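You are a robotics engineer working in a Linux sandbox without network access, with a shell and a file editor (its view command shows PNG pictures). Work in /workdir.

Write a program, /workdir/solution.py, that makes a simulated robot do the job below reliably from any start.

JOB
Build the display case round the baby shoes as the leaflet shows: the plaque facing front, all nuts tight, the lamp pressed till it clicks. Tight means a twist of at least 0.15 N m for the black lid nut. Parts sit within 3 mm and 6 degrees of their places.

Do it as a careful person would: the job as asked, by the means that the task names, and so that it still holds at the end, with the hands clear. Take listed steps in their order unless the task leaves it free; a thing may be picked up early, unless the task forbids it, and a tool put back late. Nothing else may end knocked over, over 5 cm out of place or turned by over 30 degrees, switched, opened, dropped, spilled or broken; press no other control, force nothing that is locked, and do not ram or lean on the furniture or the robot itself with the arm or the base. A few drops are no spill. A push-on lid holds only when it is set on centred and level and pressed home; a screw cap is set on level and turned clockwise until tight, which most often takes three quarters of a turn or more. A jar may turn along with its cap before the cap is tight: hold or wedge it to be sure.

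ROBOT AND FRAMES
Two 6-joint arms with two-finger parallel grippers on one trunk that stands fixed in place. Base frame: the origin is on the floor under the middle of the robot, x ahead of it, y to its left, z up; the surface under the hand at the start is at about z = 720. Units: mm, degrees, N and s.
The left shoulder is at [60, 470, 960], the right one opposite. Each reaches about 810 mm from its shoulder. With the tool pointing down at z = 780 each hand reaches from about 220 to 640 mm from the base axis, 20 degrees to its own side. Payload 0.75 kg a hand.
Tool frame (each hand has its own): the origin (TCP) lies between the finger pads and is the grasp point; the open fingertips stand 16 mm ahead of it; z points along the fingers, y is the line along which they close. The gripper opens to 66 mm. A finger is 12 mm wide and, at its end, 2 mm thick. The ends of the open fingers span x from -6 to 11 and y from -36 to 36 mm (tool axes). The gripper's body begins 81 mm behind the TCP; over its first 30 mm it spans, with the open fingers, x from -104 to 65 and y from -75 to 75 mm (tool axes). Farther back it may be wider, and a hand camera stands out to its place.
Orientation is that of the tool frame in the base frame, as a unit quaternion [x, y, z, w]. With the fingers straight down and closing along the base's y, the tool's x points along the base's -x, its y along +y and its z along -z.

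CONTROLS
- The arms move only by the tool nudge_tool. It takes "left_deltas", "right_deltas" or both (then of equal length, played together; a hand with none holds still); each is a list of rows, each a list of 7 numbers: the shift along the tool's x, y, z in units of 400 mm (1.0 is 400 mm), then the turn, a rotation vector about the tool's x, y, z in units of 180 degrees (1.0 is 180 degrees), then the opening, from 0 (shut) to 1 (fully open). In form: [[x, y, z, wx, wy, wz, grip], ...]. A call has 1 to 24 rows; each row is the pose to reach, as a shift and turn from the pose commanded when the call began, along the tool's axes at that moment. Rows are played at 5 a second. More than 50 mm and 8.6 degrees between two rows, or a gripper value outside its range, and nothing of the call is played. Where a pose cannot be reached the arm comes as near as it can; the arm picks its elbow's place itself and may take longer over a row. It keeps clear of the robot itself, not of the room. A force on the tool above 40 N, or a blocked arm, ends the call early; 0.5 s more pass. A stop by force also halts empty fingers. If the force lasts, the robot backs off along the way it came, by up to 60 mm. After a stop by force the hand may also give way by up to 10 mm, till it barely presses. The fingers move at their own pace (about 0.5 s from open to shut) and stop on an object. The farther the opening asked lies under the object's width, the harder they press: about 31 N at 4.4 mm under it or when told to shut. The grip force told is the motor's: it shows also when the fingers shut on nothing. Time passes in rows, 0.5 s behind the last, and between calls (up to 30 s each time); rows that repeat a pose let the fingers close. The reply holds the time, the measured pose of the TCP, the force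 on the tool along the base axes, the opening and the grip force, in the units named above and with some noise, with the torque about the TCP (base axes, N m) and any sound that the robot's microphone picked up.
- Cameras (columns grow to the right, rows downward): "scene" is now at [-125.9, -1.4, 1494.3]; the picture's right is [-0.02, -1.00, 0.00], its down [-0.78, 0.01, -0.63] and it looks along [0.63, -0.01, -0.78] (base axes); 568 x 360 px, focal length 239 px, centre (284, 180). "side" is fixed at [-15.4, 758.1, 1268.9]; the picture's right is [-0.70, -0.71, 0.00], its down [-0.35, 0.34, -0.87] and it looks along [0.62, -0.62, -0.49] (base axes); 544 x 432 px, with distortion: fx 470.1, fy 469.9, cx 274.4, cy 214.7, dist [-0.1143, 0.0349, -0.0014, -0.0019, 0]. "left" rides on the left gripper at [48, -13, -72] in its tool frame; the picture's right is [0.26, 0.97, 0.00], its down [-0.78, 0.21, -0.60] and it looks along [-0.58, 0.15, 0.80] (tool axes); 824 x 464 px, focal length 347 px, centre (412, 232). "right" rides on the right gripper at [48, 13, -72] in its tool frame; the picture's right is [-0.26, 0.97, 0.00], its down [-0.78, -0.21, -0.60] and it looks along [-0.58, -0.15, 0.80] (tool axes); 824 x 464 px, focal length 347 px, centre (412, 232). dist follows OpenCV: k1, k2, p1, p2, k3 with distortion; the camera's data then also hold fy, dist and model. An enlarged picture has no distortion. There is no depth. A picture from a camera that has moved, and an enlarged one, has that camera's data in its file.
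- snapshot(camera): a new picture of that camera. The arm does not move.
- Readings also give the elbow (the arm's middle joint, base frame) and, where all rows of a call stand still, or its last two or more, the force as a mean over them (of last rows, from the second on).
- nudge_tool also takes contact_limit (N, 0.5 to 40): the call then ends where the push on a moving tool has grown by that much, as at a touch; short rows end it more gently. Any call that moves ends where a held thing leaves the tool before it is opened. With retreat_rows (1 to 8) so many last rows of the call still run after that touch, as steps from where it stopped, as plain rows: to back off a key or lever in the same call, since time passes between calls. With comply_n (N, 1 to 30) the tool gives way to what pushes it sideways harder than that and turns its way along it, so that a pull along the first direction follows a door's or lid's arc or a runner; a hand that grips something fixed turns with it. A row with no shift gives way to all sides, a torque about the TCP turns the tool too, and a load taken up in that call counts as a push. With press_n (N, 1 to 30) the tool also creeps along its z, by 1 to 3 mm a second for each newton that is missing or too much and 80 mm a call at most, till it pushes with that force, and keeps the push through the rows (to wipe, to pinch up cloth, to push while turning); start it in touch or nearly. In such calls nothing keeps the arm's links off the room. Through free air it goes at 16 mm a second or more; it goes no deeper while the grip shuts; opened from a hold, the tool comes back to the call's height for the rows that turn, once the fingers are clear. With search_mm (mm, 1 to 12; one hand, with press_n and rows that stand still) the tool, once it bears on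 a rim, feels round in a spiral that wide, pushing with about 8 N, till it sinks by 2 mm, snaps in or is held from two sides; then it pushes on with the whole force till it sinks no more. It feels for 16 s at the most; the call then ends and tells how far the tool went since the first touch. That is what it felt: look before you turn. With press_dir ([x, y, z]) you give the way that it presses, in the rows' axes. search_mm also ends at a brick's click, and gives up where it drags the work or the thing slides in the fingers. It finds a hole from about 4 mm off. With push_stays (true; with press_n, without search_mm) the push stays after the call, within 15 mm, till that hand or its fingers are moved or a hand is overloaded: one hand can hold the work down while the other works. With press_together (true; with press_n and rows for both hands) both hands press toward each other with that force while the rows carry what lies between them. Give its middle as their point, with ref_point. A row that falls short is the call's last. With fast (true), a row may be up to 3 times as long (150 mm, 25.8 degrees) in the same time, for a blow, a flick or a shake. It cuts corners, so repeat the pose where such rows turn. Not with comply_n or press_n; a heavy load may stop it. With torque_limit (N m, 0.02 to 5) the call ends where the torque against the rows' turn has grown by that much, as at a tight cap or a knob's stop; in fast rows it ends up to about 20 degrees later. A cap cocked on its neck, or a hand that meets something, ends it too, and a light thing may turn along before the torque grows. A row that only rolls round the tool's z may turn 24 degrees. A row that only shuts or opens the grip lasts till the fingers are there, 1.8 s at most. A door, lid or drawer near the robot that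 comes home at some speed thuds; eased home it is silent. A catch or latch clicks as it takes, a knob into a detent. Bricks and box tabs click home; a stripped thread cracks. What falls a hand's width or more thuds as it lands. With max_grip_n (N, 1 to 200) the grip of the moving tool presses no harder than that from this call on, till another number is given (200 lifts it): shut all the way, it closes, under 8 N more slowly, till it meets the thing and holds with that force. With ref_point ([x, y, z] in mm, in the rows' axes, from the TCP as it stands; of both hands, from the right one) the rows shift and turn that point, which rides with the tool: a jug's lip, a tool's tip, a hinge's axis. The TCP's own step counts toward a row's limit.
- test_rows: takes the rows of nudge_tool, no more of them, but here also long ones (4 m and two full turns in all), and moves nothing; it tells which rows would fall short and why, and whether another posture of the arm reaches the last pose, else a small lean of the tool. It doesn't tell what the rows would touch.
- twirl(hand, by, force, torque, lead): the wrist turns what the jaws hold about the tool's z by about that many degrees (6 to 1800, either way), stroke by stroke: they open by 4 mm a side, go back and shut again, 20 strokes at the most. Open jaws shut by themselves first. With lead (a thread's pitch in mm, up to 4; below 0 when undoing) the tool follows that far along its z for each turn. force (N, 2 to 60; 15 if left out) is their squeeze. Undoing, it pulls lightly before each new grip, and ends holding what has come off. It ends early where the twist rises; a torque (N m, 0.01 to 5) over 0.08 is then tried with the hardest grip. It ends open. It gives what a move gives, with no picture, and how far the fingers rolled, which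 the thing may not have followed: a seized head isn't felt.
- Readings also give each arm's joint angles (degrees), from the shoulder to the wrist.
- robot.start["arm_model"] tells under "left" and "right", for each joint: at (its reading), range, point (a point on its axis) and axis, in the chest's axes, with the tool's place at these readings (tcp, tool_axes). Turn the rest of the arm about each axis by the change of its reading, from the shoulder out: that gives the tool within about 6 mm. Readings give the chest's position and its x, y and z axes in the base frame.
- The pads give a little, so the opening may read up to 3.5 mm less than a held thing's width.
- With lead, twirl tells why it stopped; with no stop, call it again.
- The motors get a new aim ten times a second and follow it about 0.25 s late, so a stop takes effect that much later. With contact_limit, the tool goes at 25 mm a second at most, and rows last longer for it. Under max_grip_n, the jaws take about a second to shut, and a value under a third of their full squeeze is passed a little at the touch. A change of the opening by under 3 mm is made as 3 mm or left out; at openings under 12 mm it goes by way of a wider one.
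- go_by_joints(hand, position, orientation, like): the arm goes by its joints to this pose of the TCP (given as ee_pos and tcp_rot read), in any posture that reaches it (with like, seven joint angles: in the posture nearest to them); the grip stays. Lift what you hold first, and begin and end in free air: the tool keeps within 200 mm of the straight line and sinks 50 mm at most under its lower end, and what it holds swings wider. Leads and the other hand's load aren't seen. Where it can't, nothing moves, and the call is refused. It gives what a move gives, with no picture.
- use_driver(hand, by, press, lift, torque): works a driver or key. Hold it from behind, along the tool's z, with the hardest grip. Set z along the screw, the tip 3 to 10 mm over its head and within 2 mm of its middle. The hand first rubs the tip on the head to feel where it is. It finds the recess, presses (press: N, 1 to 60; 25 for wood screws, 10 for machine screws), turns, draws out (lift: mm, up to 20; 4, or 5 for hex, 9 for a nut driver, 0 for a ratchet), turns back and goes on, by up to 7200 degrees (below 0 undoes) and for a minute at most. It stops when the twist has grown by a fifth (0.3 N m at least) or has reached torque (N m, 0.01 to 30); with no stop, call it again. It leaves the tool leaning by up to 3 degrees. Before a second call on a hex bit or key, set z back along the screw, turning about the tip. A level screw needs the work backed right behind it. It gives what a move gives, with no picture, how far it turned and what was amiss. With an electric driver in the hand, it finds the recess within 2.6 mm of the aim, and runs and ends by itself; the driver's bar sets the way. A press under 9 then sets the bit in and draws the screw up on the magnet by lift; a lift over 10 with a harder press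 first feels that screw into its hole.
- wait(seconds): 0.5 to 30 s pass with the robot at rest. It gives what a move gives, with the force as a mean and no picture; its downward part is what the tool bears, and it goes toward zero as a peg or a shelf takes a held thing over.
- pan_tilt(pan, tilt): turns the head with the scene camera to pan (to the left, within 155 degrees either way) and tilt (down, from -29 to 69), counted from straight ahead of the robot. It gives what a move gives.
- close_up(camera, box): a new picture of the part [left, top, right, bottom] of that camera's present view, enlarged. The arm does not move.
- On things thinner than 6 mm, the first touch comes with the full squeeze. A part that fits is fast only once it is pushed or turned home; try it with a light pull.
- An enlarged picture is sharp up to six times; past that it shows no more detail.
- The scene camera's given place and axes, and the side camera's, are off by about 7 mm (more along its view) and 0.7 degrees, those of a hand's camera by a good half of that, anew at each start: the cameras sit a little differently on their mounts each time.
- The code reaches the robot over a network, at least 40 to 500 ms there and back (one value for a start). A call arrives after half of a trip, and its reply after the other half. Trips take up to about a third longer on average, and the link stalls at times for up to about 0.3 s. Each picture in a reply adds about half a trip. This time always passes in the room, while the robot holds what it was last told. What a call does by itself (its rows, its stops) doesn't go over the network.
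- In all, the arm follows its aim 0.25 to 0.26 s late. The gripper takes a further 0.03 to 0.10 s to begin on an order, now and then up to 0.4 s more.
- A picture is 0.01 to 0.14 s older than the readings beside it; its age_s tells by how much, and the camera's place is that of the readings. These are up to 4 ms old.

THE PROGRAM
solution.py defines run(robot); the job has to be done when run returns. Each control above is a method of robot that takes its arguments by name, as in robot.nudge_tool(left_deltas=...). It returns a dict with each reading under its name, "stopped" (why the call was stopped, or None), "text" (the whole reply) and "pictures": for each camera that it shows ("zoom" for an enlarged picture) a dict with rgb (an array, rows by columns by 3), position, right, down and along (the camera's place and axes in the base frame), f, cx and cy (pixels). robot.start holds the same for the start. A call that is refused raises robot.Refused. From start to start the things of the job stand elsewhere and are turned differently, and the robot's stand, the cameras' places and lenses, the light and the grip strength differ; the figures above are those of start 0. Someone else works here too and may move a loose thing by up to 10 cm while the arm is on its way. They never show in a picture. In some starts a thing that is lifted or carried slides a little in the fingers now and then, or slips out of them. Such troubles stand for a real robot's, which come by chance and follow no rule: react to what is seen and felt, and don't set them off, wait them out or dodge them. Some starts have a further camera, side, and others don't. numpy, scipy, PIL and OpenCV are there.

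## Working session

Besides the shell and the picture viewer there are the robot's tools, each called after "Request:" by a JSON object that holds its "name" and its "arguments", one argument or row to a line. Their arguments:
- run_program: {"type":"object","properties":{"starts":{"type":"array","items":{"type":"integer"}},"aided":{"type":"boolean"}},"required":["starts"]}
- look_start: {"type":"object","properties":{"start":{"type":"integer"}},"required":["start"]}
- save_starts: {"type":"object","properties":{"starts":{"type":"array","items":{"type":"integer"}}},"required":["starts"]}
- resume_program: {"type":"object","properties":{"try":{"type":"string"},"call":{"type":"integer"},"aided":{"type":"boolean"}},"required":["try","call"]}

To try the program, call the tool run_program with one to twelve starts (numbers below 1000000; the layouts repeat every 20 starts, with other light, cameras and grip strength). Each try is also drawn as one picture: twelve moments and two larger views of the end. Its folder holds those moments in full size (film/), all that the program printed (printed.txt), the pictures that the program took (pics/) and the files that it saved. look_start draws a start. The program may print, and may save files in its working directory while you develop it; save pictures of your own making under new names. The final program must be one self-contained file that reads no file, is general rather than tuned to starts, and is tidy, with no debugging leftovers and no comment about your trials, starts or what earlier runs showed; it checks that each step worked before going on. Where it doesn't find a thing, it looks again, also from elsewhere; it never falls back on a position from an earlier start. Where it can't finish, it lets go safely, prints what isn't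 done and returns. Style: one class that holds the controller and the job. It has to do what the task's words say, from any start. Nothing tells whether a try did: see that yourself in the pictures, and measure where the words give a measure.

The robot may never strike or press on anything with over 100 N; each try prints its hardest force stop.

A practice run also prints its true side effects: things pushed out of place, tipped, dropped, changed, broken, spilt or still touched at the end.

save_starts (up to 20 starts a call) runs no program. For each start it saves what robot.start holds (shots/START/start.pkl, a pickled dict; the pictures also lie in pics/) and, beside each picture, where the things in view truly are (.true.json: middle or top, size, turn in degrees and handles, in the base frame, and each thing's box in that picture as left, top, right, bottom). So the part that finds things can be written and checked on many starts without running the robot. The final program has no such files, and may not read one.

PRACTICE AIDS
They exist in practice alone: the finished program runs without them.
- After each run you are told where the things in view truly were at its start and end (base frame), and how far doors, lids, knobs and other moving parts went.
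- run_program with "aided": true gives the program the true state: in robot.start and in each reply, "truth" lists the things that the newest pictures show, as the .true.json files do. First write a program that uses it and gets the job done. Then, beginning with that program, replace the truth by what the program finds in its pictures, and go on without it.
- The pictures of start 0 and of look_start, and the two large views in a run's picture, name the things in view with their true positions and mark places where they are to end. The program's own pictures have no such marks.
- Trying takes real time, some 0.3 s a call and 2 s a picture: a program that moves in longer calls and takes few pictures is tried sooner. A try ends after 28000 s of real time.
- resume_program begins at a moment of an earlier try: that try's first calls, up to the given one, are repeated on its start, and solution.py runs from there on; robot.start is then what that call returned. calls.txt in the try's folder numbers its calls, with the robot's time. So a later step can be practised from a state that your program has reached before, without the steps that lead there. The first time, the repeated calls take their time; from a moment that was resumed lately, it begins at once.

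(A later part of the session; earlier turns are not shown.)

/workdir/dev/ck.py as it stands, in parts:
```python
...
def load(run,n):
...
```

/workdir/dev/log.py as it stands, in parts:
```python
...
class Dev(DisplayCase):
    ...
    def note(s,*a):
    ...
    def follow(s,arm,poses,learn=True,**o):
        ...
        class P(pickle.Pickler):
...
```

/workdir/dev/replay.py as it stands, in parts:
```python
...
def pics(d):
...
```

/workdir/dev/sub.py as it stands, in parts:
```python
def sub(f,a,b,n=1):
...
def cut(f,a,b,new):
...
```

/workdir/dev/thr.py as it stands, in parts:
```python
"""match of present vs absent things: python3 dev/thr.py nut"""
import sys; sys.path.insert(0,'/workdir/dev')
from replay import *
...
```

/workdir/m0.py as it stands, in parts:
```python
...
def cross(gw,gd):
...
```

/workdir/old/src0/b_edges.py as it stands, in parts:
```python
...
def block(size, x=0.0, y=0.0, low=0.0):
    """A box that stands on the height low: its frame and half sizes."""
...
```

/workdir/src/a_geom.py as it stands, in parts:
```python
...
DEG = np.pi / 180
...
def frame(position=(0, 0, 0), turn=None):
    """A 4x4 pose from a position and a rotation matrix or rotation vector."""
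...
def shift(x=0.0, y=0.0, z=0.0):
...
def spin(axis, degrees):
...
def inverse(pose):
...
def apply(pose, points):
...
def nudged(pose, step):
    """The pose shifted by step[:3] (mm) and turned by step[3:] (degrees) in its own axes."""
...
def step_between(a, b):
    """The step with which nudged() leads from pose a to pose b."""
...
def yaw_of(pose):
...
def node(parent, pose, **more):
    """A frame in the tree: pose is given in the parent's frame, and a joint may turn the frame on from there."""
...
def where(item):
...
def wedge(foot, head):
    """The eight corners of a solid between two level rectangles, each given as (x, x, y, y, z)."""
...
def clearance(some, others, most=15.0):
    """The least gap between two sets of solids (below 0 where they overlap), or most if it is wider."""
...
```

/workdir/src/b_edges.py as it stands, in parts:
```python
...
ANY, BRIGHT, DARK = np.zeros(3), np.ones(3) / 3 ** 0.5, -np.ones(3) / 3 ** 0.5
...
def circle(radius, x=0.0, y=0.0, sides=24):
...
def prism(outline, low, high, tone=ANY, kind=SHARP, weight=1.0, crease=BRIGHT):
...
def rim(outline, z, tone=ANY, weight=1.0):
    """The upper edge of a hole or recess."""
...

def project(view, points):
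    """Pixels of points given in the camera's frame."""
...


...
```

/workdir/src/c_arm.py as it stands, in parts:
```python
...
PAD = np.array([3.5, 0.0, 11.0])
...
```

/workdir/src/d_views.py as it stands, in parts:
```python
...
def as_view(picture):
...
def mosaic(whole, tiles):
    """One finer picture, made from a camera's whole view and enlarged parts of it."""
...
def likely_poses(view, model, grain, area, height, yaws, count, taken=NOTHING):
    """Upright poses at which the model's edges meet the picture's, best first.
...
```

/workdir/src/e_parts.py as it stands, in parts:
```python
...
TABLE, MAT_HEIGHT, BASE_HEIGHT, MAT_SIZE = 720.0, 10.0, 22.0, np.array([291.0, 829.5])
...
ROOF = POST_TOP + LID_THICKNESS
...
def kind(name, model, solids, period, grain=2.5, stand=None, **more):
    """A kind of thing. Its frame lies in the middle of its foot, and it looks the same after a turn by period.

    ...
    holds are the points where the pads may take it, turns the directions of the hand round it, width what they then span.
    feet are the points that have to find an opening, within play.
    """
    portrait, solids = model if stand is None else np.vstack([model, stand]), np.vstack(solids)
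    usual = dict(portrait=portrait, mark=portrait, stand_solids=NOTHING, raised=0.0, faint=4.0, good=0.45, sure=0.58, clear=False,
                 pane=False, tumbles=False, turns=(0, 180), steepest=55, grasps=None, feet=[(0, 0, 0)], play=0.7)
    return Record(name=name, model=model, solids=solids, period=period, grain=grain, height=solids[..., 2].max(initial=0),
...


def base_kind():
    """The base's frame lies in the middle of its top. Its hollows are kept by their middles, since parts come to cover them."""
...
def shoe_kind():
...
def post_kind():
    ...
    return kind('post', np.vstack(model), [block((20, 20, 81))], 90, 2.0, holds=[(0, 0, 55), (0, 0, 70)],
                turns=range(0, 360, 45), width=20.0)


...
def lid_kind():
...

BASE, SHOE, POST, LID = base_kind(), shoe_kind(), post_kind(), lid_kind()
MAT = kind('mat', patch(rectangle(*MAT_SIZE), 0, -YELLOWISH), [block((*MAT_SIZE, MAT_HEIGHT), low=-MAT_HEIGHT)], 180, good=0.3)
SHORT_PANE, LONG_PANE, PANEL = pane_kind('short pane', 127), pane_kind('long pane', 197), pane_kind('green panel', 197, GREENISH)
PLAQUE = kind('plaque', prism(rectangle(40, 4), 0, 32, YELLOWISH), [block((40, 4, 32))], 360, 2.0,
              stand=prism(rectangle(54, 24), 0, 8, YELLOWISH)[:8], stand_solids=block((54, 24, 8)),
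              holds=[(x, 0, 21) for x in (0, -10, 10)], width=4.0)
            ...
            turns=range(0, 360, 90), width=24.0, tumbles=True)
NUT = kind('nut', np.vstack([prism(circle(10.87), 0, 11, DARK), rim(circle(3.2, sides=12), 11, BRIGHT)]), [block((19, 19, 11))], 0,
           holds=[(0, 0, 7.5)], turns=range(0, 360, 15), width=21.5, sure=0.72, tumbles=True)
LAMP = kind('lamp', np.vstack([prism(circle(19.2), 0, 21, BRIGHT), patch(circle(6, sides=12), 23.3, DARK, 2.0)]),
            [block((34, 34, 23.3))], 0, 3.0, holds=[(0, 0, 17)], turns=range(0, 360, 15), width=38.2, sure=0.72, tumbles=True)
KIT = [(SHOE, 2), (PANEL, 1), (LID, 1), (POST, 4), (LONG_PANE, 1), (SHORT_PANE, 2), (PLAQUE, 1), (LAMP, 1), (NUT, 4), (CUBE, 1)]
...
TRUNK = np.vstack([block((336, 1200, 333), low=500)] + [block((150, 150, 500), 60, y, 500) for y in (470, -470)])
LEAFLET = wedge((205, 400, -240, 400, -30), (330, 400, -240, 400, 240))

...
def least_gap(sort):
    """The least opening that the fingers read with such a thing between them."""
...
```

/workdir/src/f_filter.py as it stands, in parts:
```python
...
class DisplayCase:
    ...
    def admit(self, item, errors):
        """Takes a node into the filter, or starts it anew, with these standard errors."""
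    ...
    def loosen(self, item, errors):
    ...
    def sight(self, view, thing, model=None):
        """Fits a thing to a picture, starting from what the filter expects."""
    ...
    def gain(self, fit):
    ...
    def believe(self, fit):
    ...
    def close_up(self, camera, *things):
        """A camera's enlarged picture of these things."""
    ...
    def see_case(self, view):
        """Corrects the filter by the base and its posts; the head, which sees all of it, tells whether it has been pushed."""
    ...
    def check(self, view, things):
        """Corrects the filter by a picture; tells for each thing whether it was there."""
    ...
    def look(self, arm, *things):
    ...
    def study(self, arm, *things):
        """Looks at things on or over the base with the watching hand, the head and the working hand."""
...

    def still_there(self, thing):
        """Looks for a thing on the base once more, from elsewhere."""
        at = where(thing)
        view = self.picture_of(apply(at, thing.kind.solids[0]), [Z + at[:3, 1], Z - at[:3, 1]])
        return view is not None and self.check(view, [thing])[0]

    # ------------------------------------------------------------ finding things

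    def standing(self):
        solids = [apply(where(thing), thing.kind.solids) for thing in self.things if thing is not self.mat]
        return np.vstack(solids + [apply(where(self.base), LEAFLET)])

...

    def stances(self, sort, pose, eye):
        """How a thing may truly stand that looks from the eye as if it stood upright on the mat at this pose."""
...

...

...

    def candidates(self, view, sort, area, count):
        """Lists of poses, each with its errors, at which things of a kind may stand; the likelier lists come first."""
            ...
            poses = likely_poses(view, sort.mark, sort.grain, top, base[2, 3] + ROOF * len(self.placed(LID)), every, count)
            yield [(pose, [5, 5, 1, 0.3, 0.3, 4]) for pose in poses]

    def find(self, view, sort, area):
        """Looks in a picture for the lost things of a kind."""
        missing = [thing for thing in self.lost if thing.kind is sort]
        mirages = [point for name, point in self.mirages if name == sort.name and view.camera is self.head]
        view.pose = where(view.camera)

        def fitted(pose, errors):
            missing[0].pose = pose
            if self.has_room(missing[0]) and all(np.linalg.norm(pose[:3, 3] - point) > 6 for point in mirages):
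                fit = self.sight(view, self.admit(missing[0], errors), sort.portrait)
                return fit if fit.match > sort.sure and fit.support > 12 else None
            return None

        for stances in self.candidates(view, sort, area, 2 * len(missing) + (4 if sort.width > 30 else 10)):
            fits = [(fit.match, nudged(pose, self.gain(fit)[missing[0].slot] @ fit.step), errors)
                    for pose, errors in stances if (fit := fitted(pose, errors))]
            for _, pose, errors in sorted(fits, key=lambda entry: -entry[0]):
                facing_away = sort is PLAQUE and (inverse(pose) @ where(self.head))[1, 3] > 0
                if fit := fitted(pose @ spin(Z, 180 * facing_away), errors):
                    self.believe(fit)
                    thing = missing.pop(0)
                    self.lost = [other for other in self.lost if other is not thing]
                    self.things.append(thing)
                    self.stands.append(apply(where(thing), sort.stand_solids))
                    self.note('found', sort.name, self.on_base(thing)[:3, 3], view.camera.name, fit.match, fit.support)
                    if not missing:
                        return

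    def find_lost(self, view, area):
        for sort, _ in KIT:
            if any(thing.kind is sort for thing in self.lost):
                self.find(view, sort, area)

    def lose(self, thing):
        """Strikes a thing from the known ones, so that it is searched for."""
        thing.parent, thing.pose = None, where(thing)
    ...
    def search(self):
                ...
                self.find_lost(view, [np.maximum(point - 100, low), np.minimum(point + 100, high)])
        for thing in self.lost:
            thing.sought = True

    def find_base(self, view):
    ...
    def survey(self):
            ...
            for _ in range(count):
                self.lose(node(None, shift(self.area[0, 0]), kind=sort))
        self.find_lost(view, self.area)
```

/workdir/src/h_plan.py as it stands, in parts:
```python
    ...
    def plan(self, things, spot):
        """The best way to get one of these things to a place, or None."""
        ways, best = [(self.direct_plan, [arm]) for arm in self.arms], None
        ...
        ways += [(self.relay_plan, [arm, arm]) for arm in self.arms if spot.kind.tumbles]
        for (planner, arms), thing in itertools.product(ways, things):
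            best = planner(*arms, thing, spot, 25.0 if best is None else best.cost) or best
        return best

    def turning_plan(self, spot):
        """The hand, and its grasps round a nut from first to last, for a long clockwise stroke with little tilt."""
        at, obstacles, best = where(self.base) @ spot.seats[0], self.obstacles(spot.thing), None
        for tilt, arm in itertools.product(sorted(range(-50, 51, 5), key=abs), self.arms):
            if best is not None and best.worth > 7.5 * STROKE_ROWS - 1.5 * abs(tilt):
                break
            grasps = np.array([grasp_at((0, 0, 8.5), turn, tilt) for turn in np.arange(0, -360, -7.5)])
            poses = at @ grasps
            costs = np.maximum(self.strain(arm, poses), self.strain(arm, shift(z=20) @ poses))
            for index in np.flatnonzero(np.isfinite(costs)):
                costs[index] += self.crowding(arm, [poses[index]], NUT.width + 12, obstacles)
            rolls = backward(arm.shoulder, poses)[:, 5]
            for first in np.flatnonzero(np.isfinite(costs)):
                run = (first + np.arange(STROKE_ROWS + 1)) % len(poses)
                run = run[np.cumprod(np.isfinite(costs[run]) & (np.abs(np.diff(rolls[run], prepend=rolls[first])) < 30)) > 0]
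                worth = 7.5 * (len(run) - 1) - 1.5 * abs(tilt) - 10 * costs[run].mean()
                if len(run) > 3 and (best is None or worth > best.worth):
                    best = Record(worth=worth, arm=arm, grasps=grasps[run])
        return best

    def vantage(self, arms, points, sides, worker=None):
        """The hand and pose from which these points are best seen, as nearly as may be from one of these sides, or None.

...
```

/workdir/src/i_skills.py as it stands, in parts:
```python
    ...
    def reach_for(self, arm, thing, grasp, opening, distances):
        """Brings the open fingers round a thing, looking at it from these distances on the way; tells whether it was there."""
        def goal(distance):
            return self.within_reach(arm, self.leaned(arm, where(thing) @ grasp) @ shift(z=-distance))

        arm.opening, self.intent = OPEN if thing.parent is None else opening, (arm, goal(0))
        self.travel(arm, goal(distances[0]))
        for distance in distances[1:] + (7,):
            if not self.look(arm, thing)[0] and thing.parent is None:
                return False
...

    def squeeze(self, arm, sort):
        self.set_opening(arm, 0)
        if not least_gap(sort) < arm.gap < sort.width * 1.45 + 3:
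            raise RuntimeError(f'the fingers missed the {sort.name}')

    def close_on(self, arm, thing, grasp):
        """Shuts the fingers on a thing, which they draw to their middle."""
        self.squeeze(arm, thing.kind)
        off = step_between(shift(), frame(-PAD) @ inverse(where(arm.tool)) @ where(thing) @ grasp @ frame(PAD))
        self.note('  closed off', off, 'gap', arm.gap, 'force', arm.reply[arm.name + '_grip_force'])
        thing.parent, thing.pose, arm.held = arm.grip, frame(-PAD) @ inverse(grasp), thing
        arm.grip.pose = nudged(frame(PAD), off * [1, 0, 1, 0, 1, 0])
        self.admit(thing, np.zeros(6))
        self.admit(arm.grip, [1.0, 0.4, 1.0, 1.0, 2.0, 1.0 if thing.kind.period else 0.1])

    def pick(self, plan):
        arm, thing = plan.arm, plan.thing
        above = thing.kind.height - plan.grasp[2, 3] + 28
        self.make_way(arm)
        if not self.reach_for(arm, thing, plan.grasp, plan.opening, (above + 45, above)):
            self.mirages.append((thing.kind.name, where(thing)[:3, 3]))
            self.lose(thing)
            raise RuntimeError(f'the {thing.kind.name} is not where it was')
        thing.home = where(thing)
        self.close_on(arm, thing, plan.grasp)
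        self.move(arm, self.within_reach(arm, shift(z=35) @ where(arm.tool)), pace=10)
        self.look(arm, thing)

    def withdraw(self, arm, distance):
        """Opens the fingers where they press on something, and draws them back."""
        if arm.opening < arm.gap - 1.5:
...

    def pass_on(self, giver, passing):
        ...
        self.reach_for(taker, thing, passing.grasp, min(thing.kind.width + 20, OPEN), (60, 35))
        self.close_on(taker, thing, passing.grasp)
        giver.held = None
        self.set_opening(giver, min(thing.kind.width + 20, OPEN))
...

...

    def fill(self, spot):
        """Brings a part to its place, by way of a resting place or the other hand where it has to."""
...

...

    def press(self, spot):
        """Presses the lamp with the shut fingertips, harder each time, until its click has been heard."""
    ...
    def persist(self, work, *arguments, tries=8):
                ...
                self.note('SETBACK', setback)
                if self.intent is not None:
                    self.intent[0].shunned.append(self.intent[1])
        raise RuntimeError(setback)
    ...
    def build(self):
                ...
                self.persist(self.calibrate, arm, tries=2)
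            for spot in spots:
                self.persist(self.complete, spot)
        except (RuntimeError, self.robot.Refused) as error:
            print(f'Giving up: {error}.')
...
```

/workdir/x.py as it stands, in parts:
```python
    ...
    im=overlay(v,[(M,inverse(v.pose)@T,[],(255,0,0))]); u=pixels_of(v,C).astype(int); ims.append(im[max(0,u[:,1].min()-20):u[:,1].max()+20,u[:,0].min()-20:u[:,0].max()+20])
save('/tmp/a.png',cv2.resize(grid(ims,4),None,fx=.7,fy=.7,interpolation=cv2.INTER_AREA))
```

```bash
cd /workdir && python3 - <<'E'
import re,glob,numpy as np
for d in sorted(glob.glob('runs/020_start*'))+sorted(glob.glob('runs/017_start*')):
    cur=None; g=re.search(r'force (\S+)',open(d+'/log.txt').read())
    for l in open(d+'/log.txt'):
        if 'TURN' in l:
            if cur: print(cur)
            m=re.search(r'TURN (\w)\w+ tilt (\S+) rows (\d+)',l); cur=f"{d[-3:]} F{g[1]} {m[1]}{float(m[2]):4.0f}:"
        elif ' stroke ' in l:
            m=re.search(r'stroke (\S+) (\S+) z .* gap (\S+) (\[.*?\]) (\[.*?\]) (.*)',l); a,t=float(m[1]),float(m[2]); s=m[6]
            cur+=f" {eval(m[5])[2]*100:.0f}"+('' if s=='None' else f"{'T' if 'torque' in s else '?'}{a:.0f}")
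    if cur: print(cur[:170])
E
tail -25 runs/020_start240/printed.txt
```

```text
221 F26.2 r  -0: 2 3 10 9 11 9 11 8 9 -13T147 -8T149 -16T78 -10T4
221 F26.2 l -15: 9 13 10 10 9 9 11 14 13 -26T133 -14T31
221 F26.2 r  -0: 6 12 12 9 5 7 5 4 7 -22T111 -11T80 -12T81 -8T10
221 F26.2 r  -0: 6 8 11 9 5 11 12 6 8 13 -19T61 27 24 -13T30 -11T29
225 F33.3 r  -0: 11 8 8 7 9 13 10 9 9 -28T126 -26T22
225 F33.3 l  -0: 12 8 9 7 9 13 10 7 12 9 -14T50 -30T11
225 F33.3 r  -0: 4 12 10 8 10 9 7 7 8 -21T136 -31T32
225 F33.3 l  -0: 9 8 13 6 11 15 11 12 13 -23T119 -18T13
227 F23.0 l  -0: 10 4 7 5 9 5 8 8 7 37 -27T9 -14T12
227 F23.0 r  -0: 11 8 4 10 6 4 7 10 8 17 -24T21 -30T22
227 F23.0 l  -0: 6 3 10 5 10 5 6 4 6 30 -34T11 -12T16
229 F29.9 r  -0: 8 12 10 8 10 12 10 7 8 -24T129 -25T27
229 F29.9 l  -0: 9 8 7 6 5 10 11 7 7 -27T127 -22T20
229 F29.9 r  -0: 15 9 14 6 13 11 9 13 7 -27T131 -2 -15T36 -17T34
229 F29.9 l  -0: 6 11 10 9 15 5 14 8 13 -27T124 -23T18
237 F23.8 r  -0: 6 11 15 13 12 15 11 8 9 8 -20T86 -21T16
237 F23.8 l  -0: 9 0 8 6 8 11 7 13 7 -19T127 -17T21
237 F23.8 r  -0: 9 7 8 12 5 11 7 7 7 4 -16T124 -16T21
237 F23.8 l  -0: 8 6 2 1 5 6 12 11 11 -24T126 18 -10T23 -15T22
238 F29.9 r -25: 7 8 8 6 5 7 5 5 6 5 10 12 -12T45 -2?81 -1?50
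238 F29.9 r -20: -10T119 10 9 3 15 10 -7T51 13 -1T51 17 -6T53 19 -3T54 18 26 31 -9T17 -10T56 22 23 -11T17 17 -8T17 17 19 -16T16 24 -18T16 21 -4T55
238 F29.9 r -20:
238 F29.9 l  -0: 7 6 10 7 7 9 10 9 8 6 -9T55 -3?123
238 F29.9 l  -0: 22 23 23 25 -16T35 34 31 -12T35 13 -7T34 -9T34
238 F29.9 r  -0: 6 11 2 7 7 11 11 10 7 -15T127 -16T20
240 F25.7 r -40: 7 4 1 7 7 8 7 2 5 11 7 6 7 2 9 5 3 -15T71 29 31 29 28 31 27 30 -13T3 -11T3
240 F25.7 l  -5: 12 9 10 7 8 11 10 9 10 -12T149 -13T5
240 F25.7 r -10: 11 6 9 9 7 9 6 9 10 -24T136 34 -8T36 36 35 39 -10T2 -5T3
240 F25.7 l  -0: 10 10 11 4 3 5 5 8 8 -16T138 31 34 -13T34 35 -15T108 -18T34
243 F33.0 r -10: 11 13 11 8 12 10 11 9 11 -32T132 -33T25
243 F33.0 l -10: 7 7 9 9 8 6 8 10 11 -34T141 34 -15T8 -19T7
243 F33.0 r  -0: 8 11 7 7 11 14 8 14 11 11 -25T83 -24T16
243 F33.0 l  -0: 10 12 10 7 13 15 10 9 9 -21T127 -24T22
201 F32.8 r  -0: 10 12 12 6 12 5 12 7 9 -17T122 -34T10
201 F32.8 r -15: 10 7 13 8 7 7 4 12 8 -33T113 -43T8
201 F32.8 r  -0: 10 10 7 7 8 10 12 6 6 -37T121 -28T21
203 F25.9 r -10: 7 9 10 14 5 16 11 8 9 15 -19T38 43 -16T6 -10T7
203 F25.9 l  -5:
203 F25.9 l  -5: 11 11 9 8 10 9 9 9 9 -21T131 22 30 -12T29 -25T3
203 F25.9 r  -0: 10 11 12 11 10 7 7 8 10 -18T121 16 -17T15 -14T16
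203 F25.9 l  -0: 9 9 5 6 9 10 7 8 12 -17T126 -13T21
205 F33.1 r  -0: 12 13 11 10 13 15 11 15 13 -26T127 -15T28
205 F33.1 l  -0: 8 11 12 11 12 8 9 8 10 -16T138 -16T4
205 F33.1 r  -0: 11 6 10 14 11 11 7 10 9 25 -27T16 -22T18
205 F33.1 l  -0: 5 11 9 10 10 10 8 11 8 45 -21T5 -19T7
207 F33.0 r  -0:
207 F33.0 r  -0: 8?34 13 9 9 8 12 12 11 5 9 -25T134
207 F33.0 r  -0: -7?72 -8?65 -3?31
207 F33.0 r  -0:
207 F33.0 r  -0:
207 F33.0 r  -0:
207 F33.0 l  -0: 7 8 5 4 7 10 11 3 7 -23T114 -31T8
207 F33.0 r  -0:
207 F33.0 r  -0:
207 F33.0 r  -0: 5 10
207 F33.0 r  -0:
207 F33.0 r  -0: 11 12
207 F33.0 l  -0: 8 11 11 6 11 -26T148 -39T8
207 F33.0 l  -0: 8 10 8 9 3 10 7 11 10 10 -26T51 -24T17
212 F32.7 r -35: 7 5 7 3 8 8 10 7 8 5 5 9 5T113 -5T15
212 F32.7 l  -0: 1 7 9 6 8 7 8 11 9 -17T138 -26T33
212 F32.7 r  -0: 5 7 11 10 14 14 11 9 6 36 -24T16 -15T19
212 F32.7 l  -0: 8 2 8 4 5 6 8 8 7 -21T142 -7T4
213 F31.0 r  -0: 8 5 6 10 8 8 9 6 4 -18T136 -8T34
213 F31.0 l  -5: 10 10 12 13 9 7 8 8 10 38 -16T12 -14T13
213 F31.0 r  -0: 13 7 8 8 13 12 10 11 11 -14T114 -7T6
213 F31.0 l  -0: 9 7 13 9 7 12 11 10 12 -16T149 -13T7
218 F25.5 r -30: 8 5 7 8 8 7 5 7 6 7 35 -7T135 37 29 -16T2 -5T30
218 F25.5 l  -0: 8
218 F25.5 l  -0: 10 6
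218 F25.5 l  -0:
218 F25.5 l  -0:
218 F25.5 l  -0:
218 F25.5 l  -0:
218 F25.5 r  -0: 6 2 4 9 9 11 5 7 7 -20T127 13 -9T27 -16T25
218 F25.5 l  -0: 6 5 4 7 14 7 6 8 5 6 -13T50 22 -22T14 -9T15
220 F33.4 r -40: 4 4 5 -2 7 6 6 5 4 2 5 7 5 5 8 5 7 6 7 21 -11T23 28 -5T29 -3T29
220 F33.4 l  -5: 8 11 7 10 9 10 5 7 8 17 -24T12 -20T14
220 F33.4 r -10: 12 5 8 9 7 9 8 11 9 -25T123 -14T22
220 F33.4 l  -0: 14 10 8 10 7 8 8 6 4 8 -21T48 -16T15
Setback: the shoe is not where it was.
The display case is built.
```

```bash
cd /workdir && sed -n 396,410p runs/020_start243/calls.txt; cat > /tmp/t2.py <<'E'
import sys,time,json; sys.path.insert(0,'/workdir/dev')
from ck import *
import replay
d='/workdir/runs/020_start243'; P=replay.pics(d)
def view(n,cam):
    m=json.load(open(P[n].replace('.png','.json'))); 
    m['rgb']=np.ascontiguousarray(cv2.imread(P[n])[...,::-1]); v=as_view(m); v.camera=cam; return v
j=load('020_start243',388)
ns=[n for n in P if 398<n<=407]; print(ns,[os.path.basename(P[n]) for n in ns])
v=mosaic(view(ns[0],j.head),[view(n,j.head) for n in ns[1:]]); v.camera=j.head
j.see_case(v)
for t in j.things:
    if t.kind.pane and t.parent is None:
        for e in (0,12):
            b=j.doubt.copy(); j.loosen(t,[e,0,0,0,0,0]); f=j.sight(v,t); j.doubt=b
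            print(t.kind.name,where(t)[:3,3],yaw_of(where(t)).round(),e,round(f.match,2),f.step,np.sqrt(np.diag(f.doubt)))
u=project(v,apply(inverse(where(j.head)),[[540,-270,770]]))[0].astype(int)
cv2.imwrite('/tmp/a.png',cv2.resize(v.image[u[1]-110:u[1]+110,u[0]-190:u[0]+190,::-1],None,fx=2.5,fy=2.5,interpolation=cv2.INTER_CUBIC))
E
python3 /tmp/t2.py
```

```text
396 489.2 s nudge_tool
397 491.5 s nudge_tool
398 492.9 s nudge_tool
399 493.8 s go_by_joints
400 497.4 s nudge_tool
401 497.5 s snapshot
402 497.7 s close_up
403 497.8 s close_up
404 498.0 s close_up
405 498.2 s close_up
406 498.3 s close_up
407 498.5 s close_up
408 506.8 s nudge_tool
409 506.9 s snapshot
410 508.4 s nudge_tool
[401, 402, 403, 404, 405, 406, 407] ['443_scene.png', '444_zoom.png', '445_zoom.png', '446_zoom.png', '447_zoom.png', '448_zoom.png', '449_zoom.png']
long pane [ 587.2 -281.3  730. ] 89.0 0 0.51 [-0.2 -1.  -0.6 -0.1 -0.1  0. ] [0.5 1.2 1.2 0.2 0.2 0.2]
long pane [ 587.2 -281.3  730. ] 89.0 12 0.51 [-0.1 -1.  -0.7 -0.1 -0.1  0. ] [0.5 1.2 1.2 0.2 0.2 0.2]
short pane [ 517.9 -281.2  730. ] 89.0 0 0.12 [ 0.1  0.1  0.5  0.   0.  -0. ] [0.8 1.8 2.1 0.2 0.3 0.3]
short pane [ 517.9 -281.2  730. ] 89.0 12 0.33 [-17.9  -0.6  -0.2   0.1  -0.    0.1] [0.9 1.6 1.9 0.2 0.3 0.3]
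short pane [ 552.9 -281.4  730. ] 89.0 0 0.29 [-0.4 -1.5 -1.5 -0.   0.1 -0. ] [0.7 1.6 1.8 0.3 0.2 0.3]
short pane [ 552.9 -281.4  730. ] 89.0 12 0.28 [-0.1 -1.3 -1.4 -0.1  0.  -0.1] [0.7 1.6 1.8 0.3 0.3 0.3]
```

View /tmp/a.png

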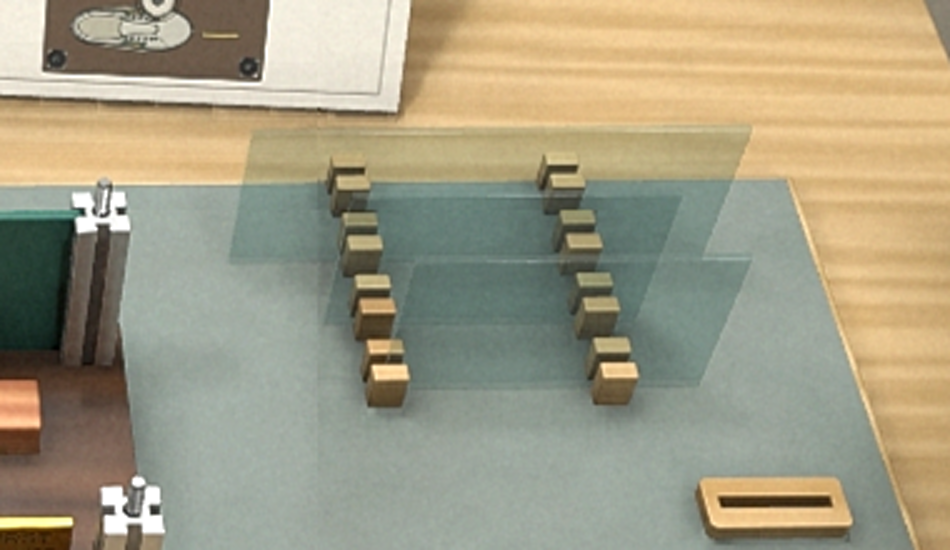

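```bash
cd /workdir && python3 - <<'E'
import sys; sys.path.insert(0,'dev')
from sub import *
# --- parts
sub('src/e_parts.py',"""NUT = kind('nut', np.vstack([prism(circle(10.87), 0, 11, DARK), rim(circle(3.2, sides=12), 11, BRIGHT)]), [block((19, 19, 11))], 0,
           holds=[(0, 0, 7.5)], turns=range(0, 360, 15), width=21.5, sure=0.72, tumbles=True)
""","")
sub('src/e_parts.py',"BASE, SHOE, POST, LID = base_kind(), shoe_kind(), post_kind(), lid_kind()\n",'''def nut_kind():
    """Seen from straight above, the nut's top may shine as bright as the mat."""
    body, bore = prism(circle(10.87), 0, 11, DARK), circle(3.2, sides=12)
    model, portrait = [prism(circle(10.87), 0, 11)[:24], body[24:], rim(bore, 11, BRIGHT, 2.5)], np.vstack([body, rim(bore, 11, BRIGHT)])
    return kind('nut', np.vstack(model), [block((19, 19, 11))], 0, portrait=portrait, mark=portrait, faint=2.5, good=0.43, sure=0.78,
                holds=[(0, 0, 7.5)], turns=range(0, 360, 15), width=21.5, tumbles=True, topples=True)


BASE, SHOE, POST, LID, NUT = base_kind(), shoe_kind(), post_kind(), lid_kind(), nut_kind()
''')
sub('src/e_parts.py',"turns=range(0, 360, 15), width=38.2, sure=0.72, tumbles=True)","turns=np.arange(0, 360, 7.5), width=38.2, good=0.4, sure=0.72,\n            tumbles=True, topples=True)")
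sub('src/e_parts.py',"turns=range(0, 360, 45), width=20.0)","turns=range(0, 360, 45), width=20.0, topples=True)")
sub('src/e_parts.py',"pane=False, tumbles=False, turns=(0, 180), steepest=55, grasps=None, feet=[(0, 0, 0)], play=0.7)","pane=False, tumbles=False, topples=False, turns=(0, 180), steepest=55, grasps=None, feet=[(0, 0, 0)], play=0.7)")
sub('src/e_parts.py',"""    feet are the points that have to find an opening, within play.
""","""    feet are the points that have to find an opening, within play.
    One that tumbles is small enough to stand anywhere, and one that topples may lie on its side after a fall.
""")
sub('src/e_parts.py',"LEAFLET = wedge(","CASE = block((170, 240, ROOF))\nLEAFLET = wedge(")
sub('src/b_edges.py',"def project(view, points):",'''def moved(model, pose):
    """The edge model of a thing that has this pose."""
    rows = model.copy()
    rows[:, :6] = apply(pose, model[:, :6].reshape(-1, 2, 3)).reshape(-1, 6)
    rows[:, 6:12] = (model[:, 6:12].reshape(-1, 2, 3) @ pose[:3, :3].T).reshape(-1, 6)
    return rows


def project(view, points):''')
# --- finding
cut('src/f_filter.py','    def still_there(self, thing):','    # ------------------------------------------------------------ finding things','''    def still_there(self, thing):
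        """Looks at a thing once more: with the head while the arms are out of the way, and then with a hand from the side."""
        for arm in self.arms:
            self.park(arm)
        if self.check(self.close_up(self.head, self.base, thing), [thing])[0]:
            return True
        at = where(thing)
        view = self.picture_of(apply(at, thing.kind.solids[0]), [Z + at[:3, 1], Z - at[:3, 1]])
        return view is not None and self.check(view, [thing])[0]

''')
sub('src/f_filter.py',"def candidates(self, view, sort, area, count):","def candidates(self, view, sort, area, count, fallen):")
sub('src/f_filter.py',"""            yield [(pose, [5, 5, 1, 0.3, 0.3, 4]) for pose in poses]
""","""            yield [(pose, [5, 5, 1, 0.3, 0.3, 4]) for pose in poses]
        if sort.topples and fallen:
            lying = shift(z=sort.width / 2) @ spin(Y, 90) @ shift(z=-sort.height / 2)
            yaws = np.arange(0, 360 if sort is LAMP else 180, min(15.0, 2.4 * sort.grain / sort.height / DEG))
            poses = likely_poses(view, moved(sort.mark, lying), sort.grain, area, TABLE + MAT_HEIGHT, yaws, count, self.standing())
            yield [(level @ lying, [0.4, 5, 5, 5, 0.3, 0.3]) for pose in poses for level in self.levels(pose, view.pose[:3, 3], sort.width / 2)]
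""")
cut('src/f_filter.py','    def stances(self, sort, pose, eye):','    def candidates(','''    def margins(self, pose):
        """How far within the mat's edges a place lies, along the mat's x and y."""
        return MAT_SIZE / 2 - np.abs(apply(inverse(where(self.mat)), pose[:3, 3])[:2])

    def levels(self, pose, eye, half):
        """The poses, on the mat or beside it, of a thing with its middle this high that the eye takes to be on the mat at this pose."""
        ray, margin = pose[:3, 3] + half * Z - eye, self.margins(pose).min()
        return [shift(*(ray * drop / -ray[2])) @ pose for drop, possible in ((0, margin > -8), (MAT_HEIGHT, margin < -4)) if possible]

    def stances(self, sort, pose, eye):
        """How a thing may truly stand that looks from the eye as if it stood upright on the mat at this pose."""
        half, margins, mat = sort.height / 2, self.margins(pose), where(self.mat)
        stances = [(level @ spin(Z, turn), [5, 5, 0.4, 0.3, 0.3, 4])
                   for level in self.levels(pose, eye, half) for turn in (range(0, 180, 12) if sort is LID else [0])]
        if sort.tumbles and -sort.width - 6 < margins.min() < 10:
            ray, across = pose[:3, 3] + half * Z - eye, mat[:3, margins.argmin()]
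            rim_axis = np.cross(Z, across) * np.sign((pose - mat)[:3, 3] @ across)
            for lean, upright in itertools.product((20, 38), (pose, mat)):
                height = TABLE + sort.width / 2 * np.sin(lean * DEG) + half * np.cos(lean * DEG)
                middle = frame(eye + ray * (height - eye[2]) / ray[2], (spin(rim_axis, lean) @ upright)[:3, :3])
                stances.append((middle @ shift(z=-half), [4, 4, 2, 7, 7, 7]))
        return stances

''')
cut('src/f_filter.py','    def find(self, view, sort, area):','    def find_lost(','''    def find(self, view, sort, area):
        """Looks in a picture for the lost things of a kind; where a hand has reached for one in vain, it has to show plainly."""
        missing = [thing for thing in self.lost if thing.kind is sort]
        mirages, fallen = [point for name, point in self.mirages if name == sort.name], any(thing.known for thing in missing)
        view.pose = where(view.camera)

        def fitted(pose, errors):
            missing[0].pose = pose
            if not self.has_room(missing[0]):
                return None
            fit = self.sight(view, self.admit(missing[0], errors), sort.portrait)
            fit.found = nudged(pose, self.gain(fit)[missing[0].slot] @ fit.step)
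            doubted = any(np.linalg.norm(fit.found[:3, 3] - point) < 12 for point in mirages)
            return fit if fit.match > (0.85 if doubted else sort.sure) and fit.support > 12 else None

        for stances in self.candidates(view, sort, area, 2 * len(missing) + (4 if sort.width > 30 else 10), fallen):
            fits = [(fit, errors) for pose, errors in stances if (fit := fitted(pose, errors))]
            for first, errors in sorted(fits, key=lambda entry: -entry[0].match):
                facing_away = sort is PLAQUE and (inverse(first.found) @ where(self.head))[1, 3] > 0
                if fit := fitted(first.found @ spin(Z, 180 * facing_away), errors):
                    self.believe(fit)
                    self.enter(missing.pop(0))
                    self.note('found', sort.name, self.on_base(self.things[-1])[:3, 3], where(self.things[-1])[:3, 2], view.camera.name, fit.match, fit.support)
                    if not missing:
                        return

    def enter(self, thing):
        """Counts a found thing among the known ones; a pane that has fallen back into its rack may have slid along it."""
        self.lost = [other for other in self.lost if other is not thing]
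        self.things.append(thing)
        self.stands.append(apply(where(thing), thing.kind.stand_solids))
        thing.known, thing.askew = True, thing.known and thing.kind.pane
        self.loosen(thing, [12 * thing.askew, 0, 0, 0, 0, 0])

''')
sub('src/f_filter.py',"""        for thing in self.lost:
            thing.sought = True
""","""        for thing in self.lost:
            thing.sought, self.mirages = True, []
""")
sub('src/f_filter.py',"self.lose(node(None, shift(self.area[0, 0]), kind=sort))","self.lose(node(None, shift(self.area[0, 0]), kind=sort, known=False))")
# --- planning
cut('src/h_plan.py',"        for (planner, arms), thing in itertools.product(ways, things):","    def turning_plan(",'''        for (planner, arms), thing in itertools.product(ways, things):
            home = thing.pose
            for thing.pose in [home] + [home @ shift(z=POST.height) @ spin(Y, 180)] * (thing.kind is POST and home[2, 2] < 0.5):
                if found := planner(*arms, thing, spot, 25.0 if best is None else best.cost):
                    best, found.pose = found, thing.pose
            thing.pose = home
        if best is not None:
            best.thing.pose = best.pose
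        return best

    def walled_in(self, thing):
        """Whether no hand could take a loose thing once the case stands."""
        self.stands.append(apply(where(self.base), CASE))
        ways = [self.taking(arm, thing) for arm in self.arms]
        self.stands.pop()
        return not any(np.isfinite(crowding(index)[0]) for costs, crowding in ways for index in np.flatnonzero(np.isfinite(costs)))

    def escape_plan(self, thing):
        """The best way to move a thing to a free spot well away from the base."""
        case, best = apply(where(self.base), CASE), None
        poses = [pose for pose in self.free_spots(thing) if pose[0, 3] > 250 and clearance(apply(pose, thing.kind.solids), case, 45) >= 45]
        for pose, arm in itertools.product(sorted(poses, key=lambda pose: np.linalg.norm(pose[:2, 3] - case.mean(1)[0, :2]))[:8], self.arms):
            best = self.direct_plan(arm, thing, self.resting_place(thing.kind, pose), 25.0 if best is None else best.cost) or best
        return best

''')
sub('src/h_plan.py','"""The best way to get one of these things to a place, or None."""','"""The best way to get one of these things to a place, or None. Either end of a lying post may become its top."""')
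# --- skills
sub('src/i_skills.py',"""        \"\"\"Brings the open fingers round a thing, looking at it from these distances on the way; tells whether it was there.\"\"\"
""","""        \"\"\"Brings the open fingers round a thing, looking at it from these distances on the way; tells whether it was there.

        A clear pane may not show edge on, so that is left to the fingers to tell.
        \"\"\"
""")
sub('src/i_skills.py',"if not self.look(arm, thing)[0] and thing.parent is None:","if not self.look(arm, thing)[0] and thing.parent is None and not (thing.kind.pane and thing.kind.clear):")
cut('src/i_skills.py','    def squeeze(self, arm, sort):','    def withdraw(','''    def squeeze(self, arm, sort):
        """Shuts the fingers; tells whether such a thing is between them."""
        self.set_opening(arm, 0)
        return least_gap(sort) < arm.gap < sort.width * 1.45 + 3

    def attach(self, arm, thing, grasp):
        """Takes a thing to be held by the shut fingers, which have drawn it to their middle."""
        off = step_between(shift(), frame(-PAD) @ inverse(where(arm.tool)) @ where(thing) @ grasp @ frame(PAD))
        slopes = self.slopes(arm.tool, thing)[0]
        lengthwise = np.abs(grasp[0, :3]) * np.sqrt(slopes @ self.doubt @ slopes) * thing.kind.pane
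        self.note('  closed off', off, 'gap', arm.gap, 'force', arm.reply[arm.name + '_grip_force'], lengthwise)
        thing.parent, thing.pose, arm.held = arm.grip, frame(-PAD) @ inverse(grasp), thing
        arm.grip.pose = nudged(frame(PAD), off * [1, 0, 1, 0, 1, 0])
        self.admit(thing, np.zeros(6))
        self.admit(arm.grip, [*np.maximum([1.0, 0.4, 1.0], lengthwise), 1.0, 2.0, 1.0 if thing.kind.period else 0.1])

    def pick(self, plan):
        arm, thing = plan.arm, plan.thing
        above = thing.kind.height - plan.grasp[2, 3] + 28
        self.make_way(arm)
        if not (self.reach_for(arm, thing, plan.grasp, plan.opening, (above + 45, above)) and self.squeeze(arm, thing.kind)):
            self.mirages.append((thing.kind.name, where(thing)[:3, 3]))
            self.lose(thing)
            raise RuntimeError(f'the {thing.kind.name} is not where it was')
        thing.home = where(thing)
        self.attach(arm, thing, plan.grasp)
        self.move(arm, self.within_reach(arm, shift(z=35) @ where(arm.tool)), pace=10)
        self.look(arm, thing)

''')
sub('src/i_skills.py',"""        self.close_on(taker, thing, passing.grasp)
""","""        if not self.squeeze(taker, thing.kind):
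            raise RuntimeError(f'the {taker.name} hand missed the {thing.kind.name}')
        self.attach(taker, thing, passing.grasp)
""")
cut('src/i_skills.py','    def fill(self, spot):','    def press(self, spot):','''    def loose_things(self, *sorts):
        """The things of these kinds that are not built in yet, after a look for those that are lost or may have slid."""
        def loose():
            return [thing for thing in self.things if thing.parent is None and any(thing.kind is sort for sort in sorts)]

        if not loose() or not all(thing.sought for thing in self.lost):
            self.search()
        for thing in loose():
            thing.askew = thing.askew and not self.still_there(thing)
        return loose()

    def carry(self, plan):
        """Takes a thing to the plan's place and lets it go there."""
        arm, thing = plan.arm, plan.thing
        self.pick(plan)
        if plan.passing is not None:
            self.pass_on(arm, plan.passing)
            arm = plan.passing.arm
        self.insert(arm, plan.spot, plan.seat)
        if not self.release(arm) and not self.still_there(thing):
            self.lose(thing)
            raise RuntimeError(f'the {thing.kind.name} is gone from where it was put')

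    def park_thing(self, plan):
        self.carry(plan)
        self.level(plan.thing, plan.seat)
        self.leave_loose(plan.thing)

    def clear_site(self):
        """Moves the small parts that the case would wall in."""
        for thing in self.loose_things(NUT, LAMP):
            if self.walled_in(thing) and (plan := self.escape_plan(thing)):
                self.note('ESCAPE', plan.arm.name, plan.cost, plan.seat[:3, 3])
                self.park_thing(plan)

    def fill(self, spot):
        """Brings a part to its place, by way of a resting place or the other hand where it has to."""
        for _ in range(4):
            things = self.loose_things(spot.kind)
            plan = self.plan(things, spot)
            if plan is None:
                for thing in things:
                    self.lose(thing)
                break
            if plan.spot is not spot:
                self.park_thing(plan)
                continue
            self.carry(plan)
            if not self.sits(plan.thing, spot):
                self.leave_loose(plan.thing)
                raise RuntimeError(f'the {spot.kind.name} does not sit in its place')
            if spot.kind is LID:
                self.level(plan.thing, plan.seat)
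            spot.thing = plan.thing
            return
        raise RuntimeError(f'no {spot.kind.name} is found within reach')

    def tighten(self, spot):
        """Screws a nut down in long strokes until it resists, and then in short ones until the twist stays high."""
        nut, plan = spot.thing, self.turning_plan(spot)
        if plan is None:
            raise RuntimeError('no hand can turn the nut')
        arm, grasps, opening = plan.arm, plan.grasps, NUT.width + 12
        self.note('TURN', arm.name, 'tilt', -np.degrees(np.arcsin(np.hypot(*grasps[0][:2, 2]))), 'rows', len(grasps) - 1)
        self.make_way(arm)
        stroke, resists, twists = None, False, []
        while spot.turned < 3000:
            nut.pose = shift(z=spot.rest) @ spot.seats[0]
            self.admit(nut, [0.3, 0.3, 0.7, 0.2, 0.2, 0])
            if stroke is None:
                self.reach_for(arm, nut, grasps[0], opening, (45, 25))
            else:
                self.follow(arm, list(where(nut) @ stroke[-2::-1]))
                self.look(arm, nut)
                self.settle(arm, where(nut) @ grasps[0])
            if not self.squeeze(arm, NUT):
                raise RuntimeError('the fingers missed the nut')
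            stroke, before = grasps[:4] if resists else grasps, where(arm.tool)
            reply = self.follow(arm, list(where(nut) @ stroke[1:]), learn=False, torque_limit=1.0 if resists else 0.2)
            angle, twist = max((30 - yaw_of(where(arm.tool) @ inverse(before))) % 360 - 30, 1), reply[arm.name + '_torque'][2]
            self.note('  stroke', angle, spot.turned, 'z', self.offset(nut, spot.seats[0]), 'gap', arm.gap, arm.reply[arm.name + '_force'], arm.reply[arm.name + '_torque'], reply['stopped'])
            spot.turned, spot.rest = spot.turned + max(angle, 30), max(spot.rest - angle / 360, 0)
            twists = twists + [twist] if resists else []
            resists = 'torque' in (reply['stopped'] or '') or twist > (0.13 if resists else 0.19)
            tight = resists and len(twists) >= (2 if spot.rest < 0.7 else 8) and np.mean(twists[-2:]) > (0.18 if len(twists) < 8 else 0.13)
            self.loosen(self.base, [0.2, 0.2, 0, 0, 0, 0.15])
            self.set_opening(arm, opening)
            if tight or reply['stopped']:
                stroke = None
                self.withdraw(arm, 40)
                self.loosen(self.base, [1.5, 1.5, 0, 0, 0, 0.7])
                self.study(arm, nut)
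            if tight:
                return
        raise RuntimeError('the nut does not get tight')

''')
sub('src/i_skills.py',"""                if self.intent is not None:
""","""                self.loosen(self.base, [2, 2, 0, 0, 0, 1])
                if self.intent is not None:
""")
sub('src/i_skills.py',"""            for spot in spots:
                self.persist(self.complete, spot)
""","""            self.persist(self.clear_site)
            for spot in spots:
                self.persist(self.complete, spot)
""")
E
grep -n "close_on" src/*.py dev/*.py; cat dev/fake.py | head -60; cat dev/test_plan.py
```

```text
"""Smoke test without the simulator: ideal arm, no pictures."""
import sys,pickle,os
os.makedirs('/tmp/fake',exist_ok=True); os.chdir('/tmp/fake')
exec(compile(open('/workdir/solution.py').read(),'/workdir/solution.py','exec'))
W=open('/workdir/dev/test_plan.py').read(); start=pickle.load(open('/workdir/shots/0/start.pkl','rb'))
class Fake:
    Refused=ValueError
    def __init__(s):
        s.start=start; s.cmd={h:frame(start[h+'_ee_pos'],Rotation.from_quat(start[h+'_tcp_rot']).as_matrix()) for h in('left','right')}; s.gap=dict(left=66,right=66); s.t=0; s.prev={}
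    def rep(s):
        r=dict(time_s=s.t,stopped=None,text='')
        for h,T in s.cmd.items():
            sh=np.array([60,470 if h=='left' else -470,960.]); q=backward(sh,T); T=forward(sh,q+sag(q))
            r.update({h+'_ee_pos':T[:3,3],h+'_tcp_rot':Rotation.from_matrix(T[:3,:3]).as_quat(),h+'_finger_gap':s.gap[h],h+'_grip_force':0,h+'_force':[0,0,0],h+'_torque':[0,0,0]})
        return r
    def nudge_tool(s,**k):
        old=dict(s.cmd)
        for h in s.cmd:
            rows=k.get(h+'_deltas')
            if rows:
                assert len(rows)<=24; last=s.cmd[h]
                for r in rows:
                    T=nudged(s.cmd[h],np.array(r[:6])*[400,400,400,180,180,180]); d=step_between(last,T); last=T
                    assert np.linalg.norm(d[:3])<=50 and np.linalg.norm(d[3:])<=8.6 and 0<=r[6]<=1,d
                s.cmd[h]=last; s.gap[h]=r[6]*66 or s.job.want; s.t+=.2*len(rows)+.8
        r=s.rep()
        if 'torque_limit' in k:
            s.n=getattr(s,'n',0)+1
            if s.n%4 in(3,0):
                r['stopped']='the torque grew'
                if s.n%4==0: s.cmd=old; r=dict(s.rep(),stopped='the torque grew')
        if min(s.gap.values())==0 or len(k.get('left_deltas',k.get('right_deltas')))==3: r['text']='heard: snap'
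        return r
    def go_by_joints(s,hand,position,orientation): s.cmd[hand]=frame(position,Rotation.from_quat(orientation).as_matrix()); s.t+=2; return s.rep()
    def twirl(s,**k): return s.rep()
    def wait(s,**k): return s.rep()
    def snapshot(s,camera): return dict(stopped=None,text='',pictures={camera:start['pictures'][camera]})
    def close_up(s,camera,box): return dict(stopped=None,text='',pictures={'zoom':start['pictures'][camera]})
dx,dy=map(int,sys.argv[1:3])
def survey(j):
    for a in j.arms: j.park(a)
    DC=DisplayCase; g=dict(globals(),DisplayCase=lambda r:j); exec(W[W.index('def world'):W.index('if __name__')],g); g['world'](dx,dy); j.lost=[]; j.area=np.array([[200,-500],[700,600.]])
    j.head=j.admit(node(None,as_view(start['pictures']['scene']).pose,name='scene',lens=as_view(start['pictures']['scene'])),np.ones(6))
    for t in j.things: j.admit(t,np.ones(6))
Dev.survey=survey
_f=fit_edges
def fit_edges(view,model,start,doubt,solids,faint,tries=0):
    Dev.used=model; return Record(step=np.zeros(6),doubt=doubt*.5,pose=start,match=.9,support=50,shown=50,surprise=0)
_c=Dev.squeeze
def co(s,arm,sort): s.want=sort.width; fake.job=s; return _c(s,arm,sort)
Dev.squeeze=co
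fake=Fake(); run(fake); os.system('grep -v " see " log.txt | cut -c1-200 | tail -%s'%(sys.argv[3] if len(sys.argv)>3 else 30))
import sys,time,glob,pickle
src=''.join(open(f).read() for f in sorted(glob.glob('/workdir/src/[a-h]_*.py'))); exec(compile(src,'sol','exec'))
np.set_printoptions(precision=1,suppress=True,linewidth=200)
start=pickle.load(open('/workdir/shots/0/start.pkl','rb'))
def world(dx,dy):
    j=DisplayCase(Record(start=start)); o=shift(dx,dy)
    def add(k,x,y,z,yaw=-90): t=node(None,o@shift(x,y,z)@spin(Z,yaw),kind=k); j.things.append(t); return t
    j.base=add(BASE,500,100,750,0); j.mat=add(MAT,533.5,100,730,0)
    for x in(425,503): add(SHOE,x,-135,730)
    add(PLAQUE,498,-265,730); add(CUBE,548,-289,730,20)
    for y in(10,70,130,190): add(POST,645,y,730)
    for k,x in((SHORT_PANE,563),(SHORT_PANE,598),(LONG_PANE,633),(PANEL,668)): add(k,x,-170,730)
    add(LID,578,380,742,0)
    for y in(333,386,439,492): add(NUT,428,y,730)
    add(LAMP,420,270,730)
    j.lost=[]; j.stands=[apply(where(t),t.kind.stand_solids) for t in j.things]
    return j
if __name__=='__main__':
  for dx,dy in eval(sys.argv[1]) if sys.argv[1:] else [(0,0),(-50,0),(-50,-50),(-50,-100),(-50,-150),(-100,0),(-100,-50),(-100,-100),(-100,-150),(-100,-200),(-150,-50),(-150,-100),(-150,-200)]:
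    j=world(dx,dy); t0=time.time(); out=[]
    def nm(arm,g,k): return f"{arm.name[0]}{np.degrees(np.arcsin(g[2,0]))*-1:+.0f}{'d' if k is POST and abs(g[0,1]*g[1,1])>.3 else ''}"+(f"@{apply(g,PAD)[0]:.0f}" if abs(apply(g,PAD)[0])>1 else '')
    for step in j.steps:
        for spot in step:
          while True:
            ts=[t for t in j.things if t.kind is spot.kind and t.parent is None]; p=j.plan(ts,spot)
            if not p: out.append(spot.kind.name+':XXXX'); ts[0].parent,ts[0].pose=j.base,spot.seats[0]; spot.thing=ts[0]; break
            out.append(f"{spot.kind.name[:4]}:{nm(p.arm,p.grasp,spot.kind)}{'>'+nm(p.passing.arm,p.passing.grasp,spot.kind) if p.passing else ''}/{p.cost:.0f}")
            if p.spot is spot:
                p.thing.parent,p.thing.pose=j.base,p.seat; spot.thing=p.thing
                if spot.kind is NUT: q=j.turning_plan(spot); out.append('T:XXXX' if q is None else f"T{q.arm.name[0]}{np.degrees(np.arccos(-q.grasps[0][2,2])):.0f}x{len(q.grasps)-1}")
                break
            p.thing.pose=where(j.base)@p.seat; out.append('RELAY')
    print((dx,dy),round(time.time()-t0,1),' '.join(out))
```

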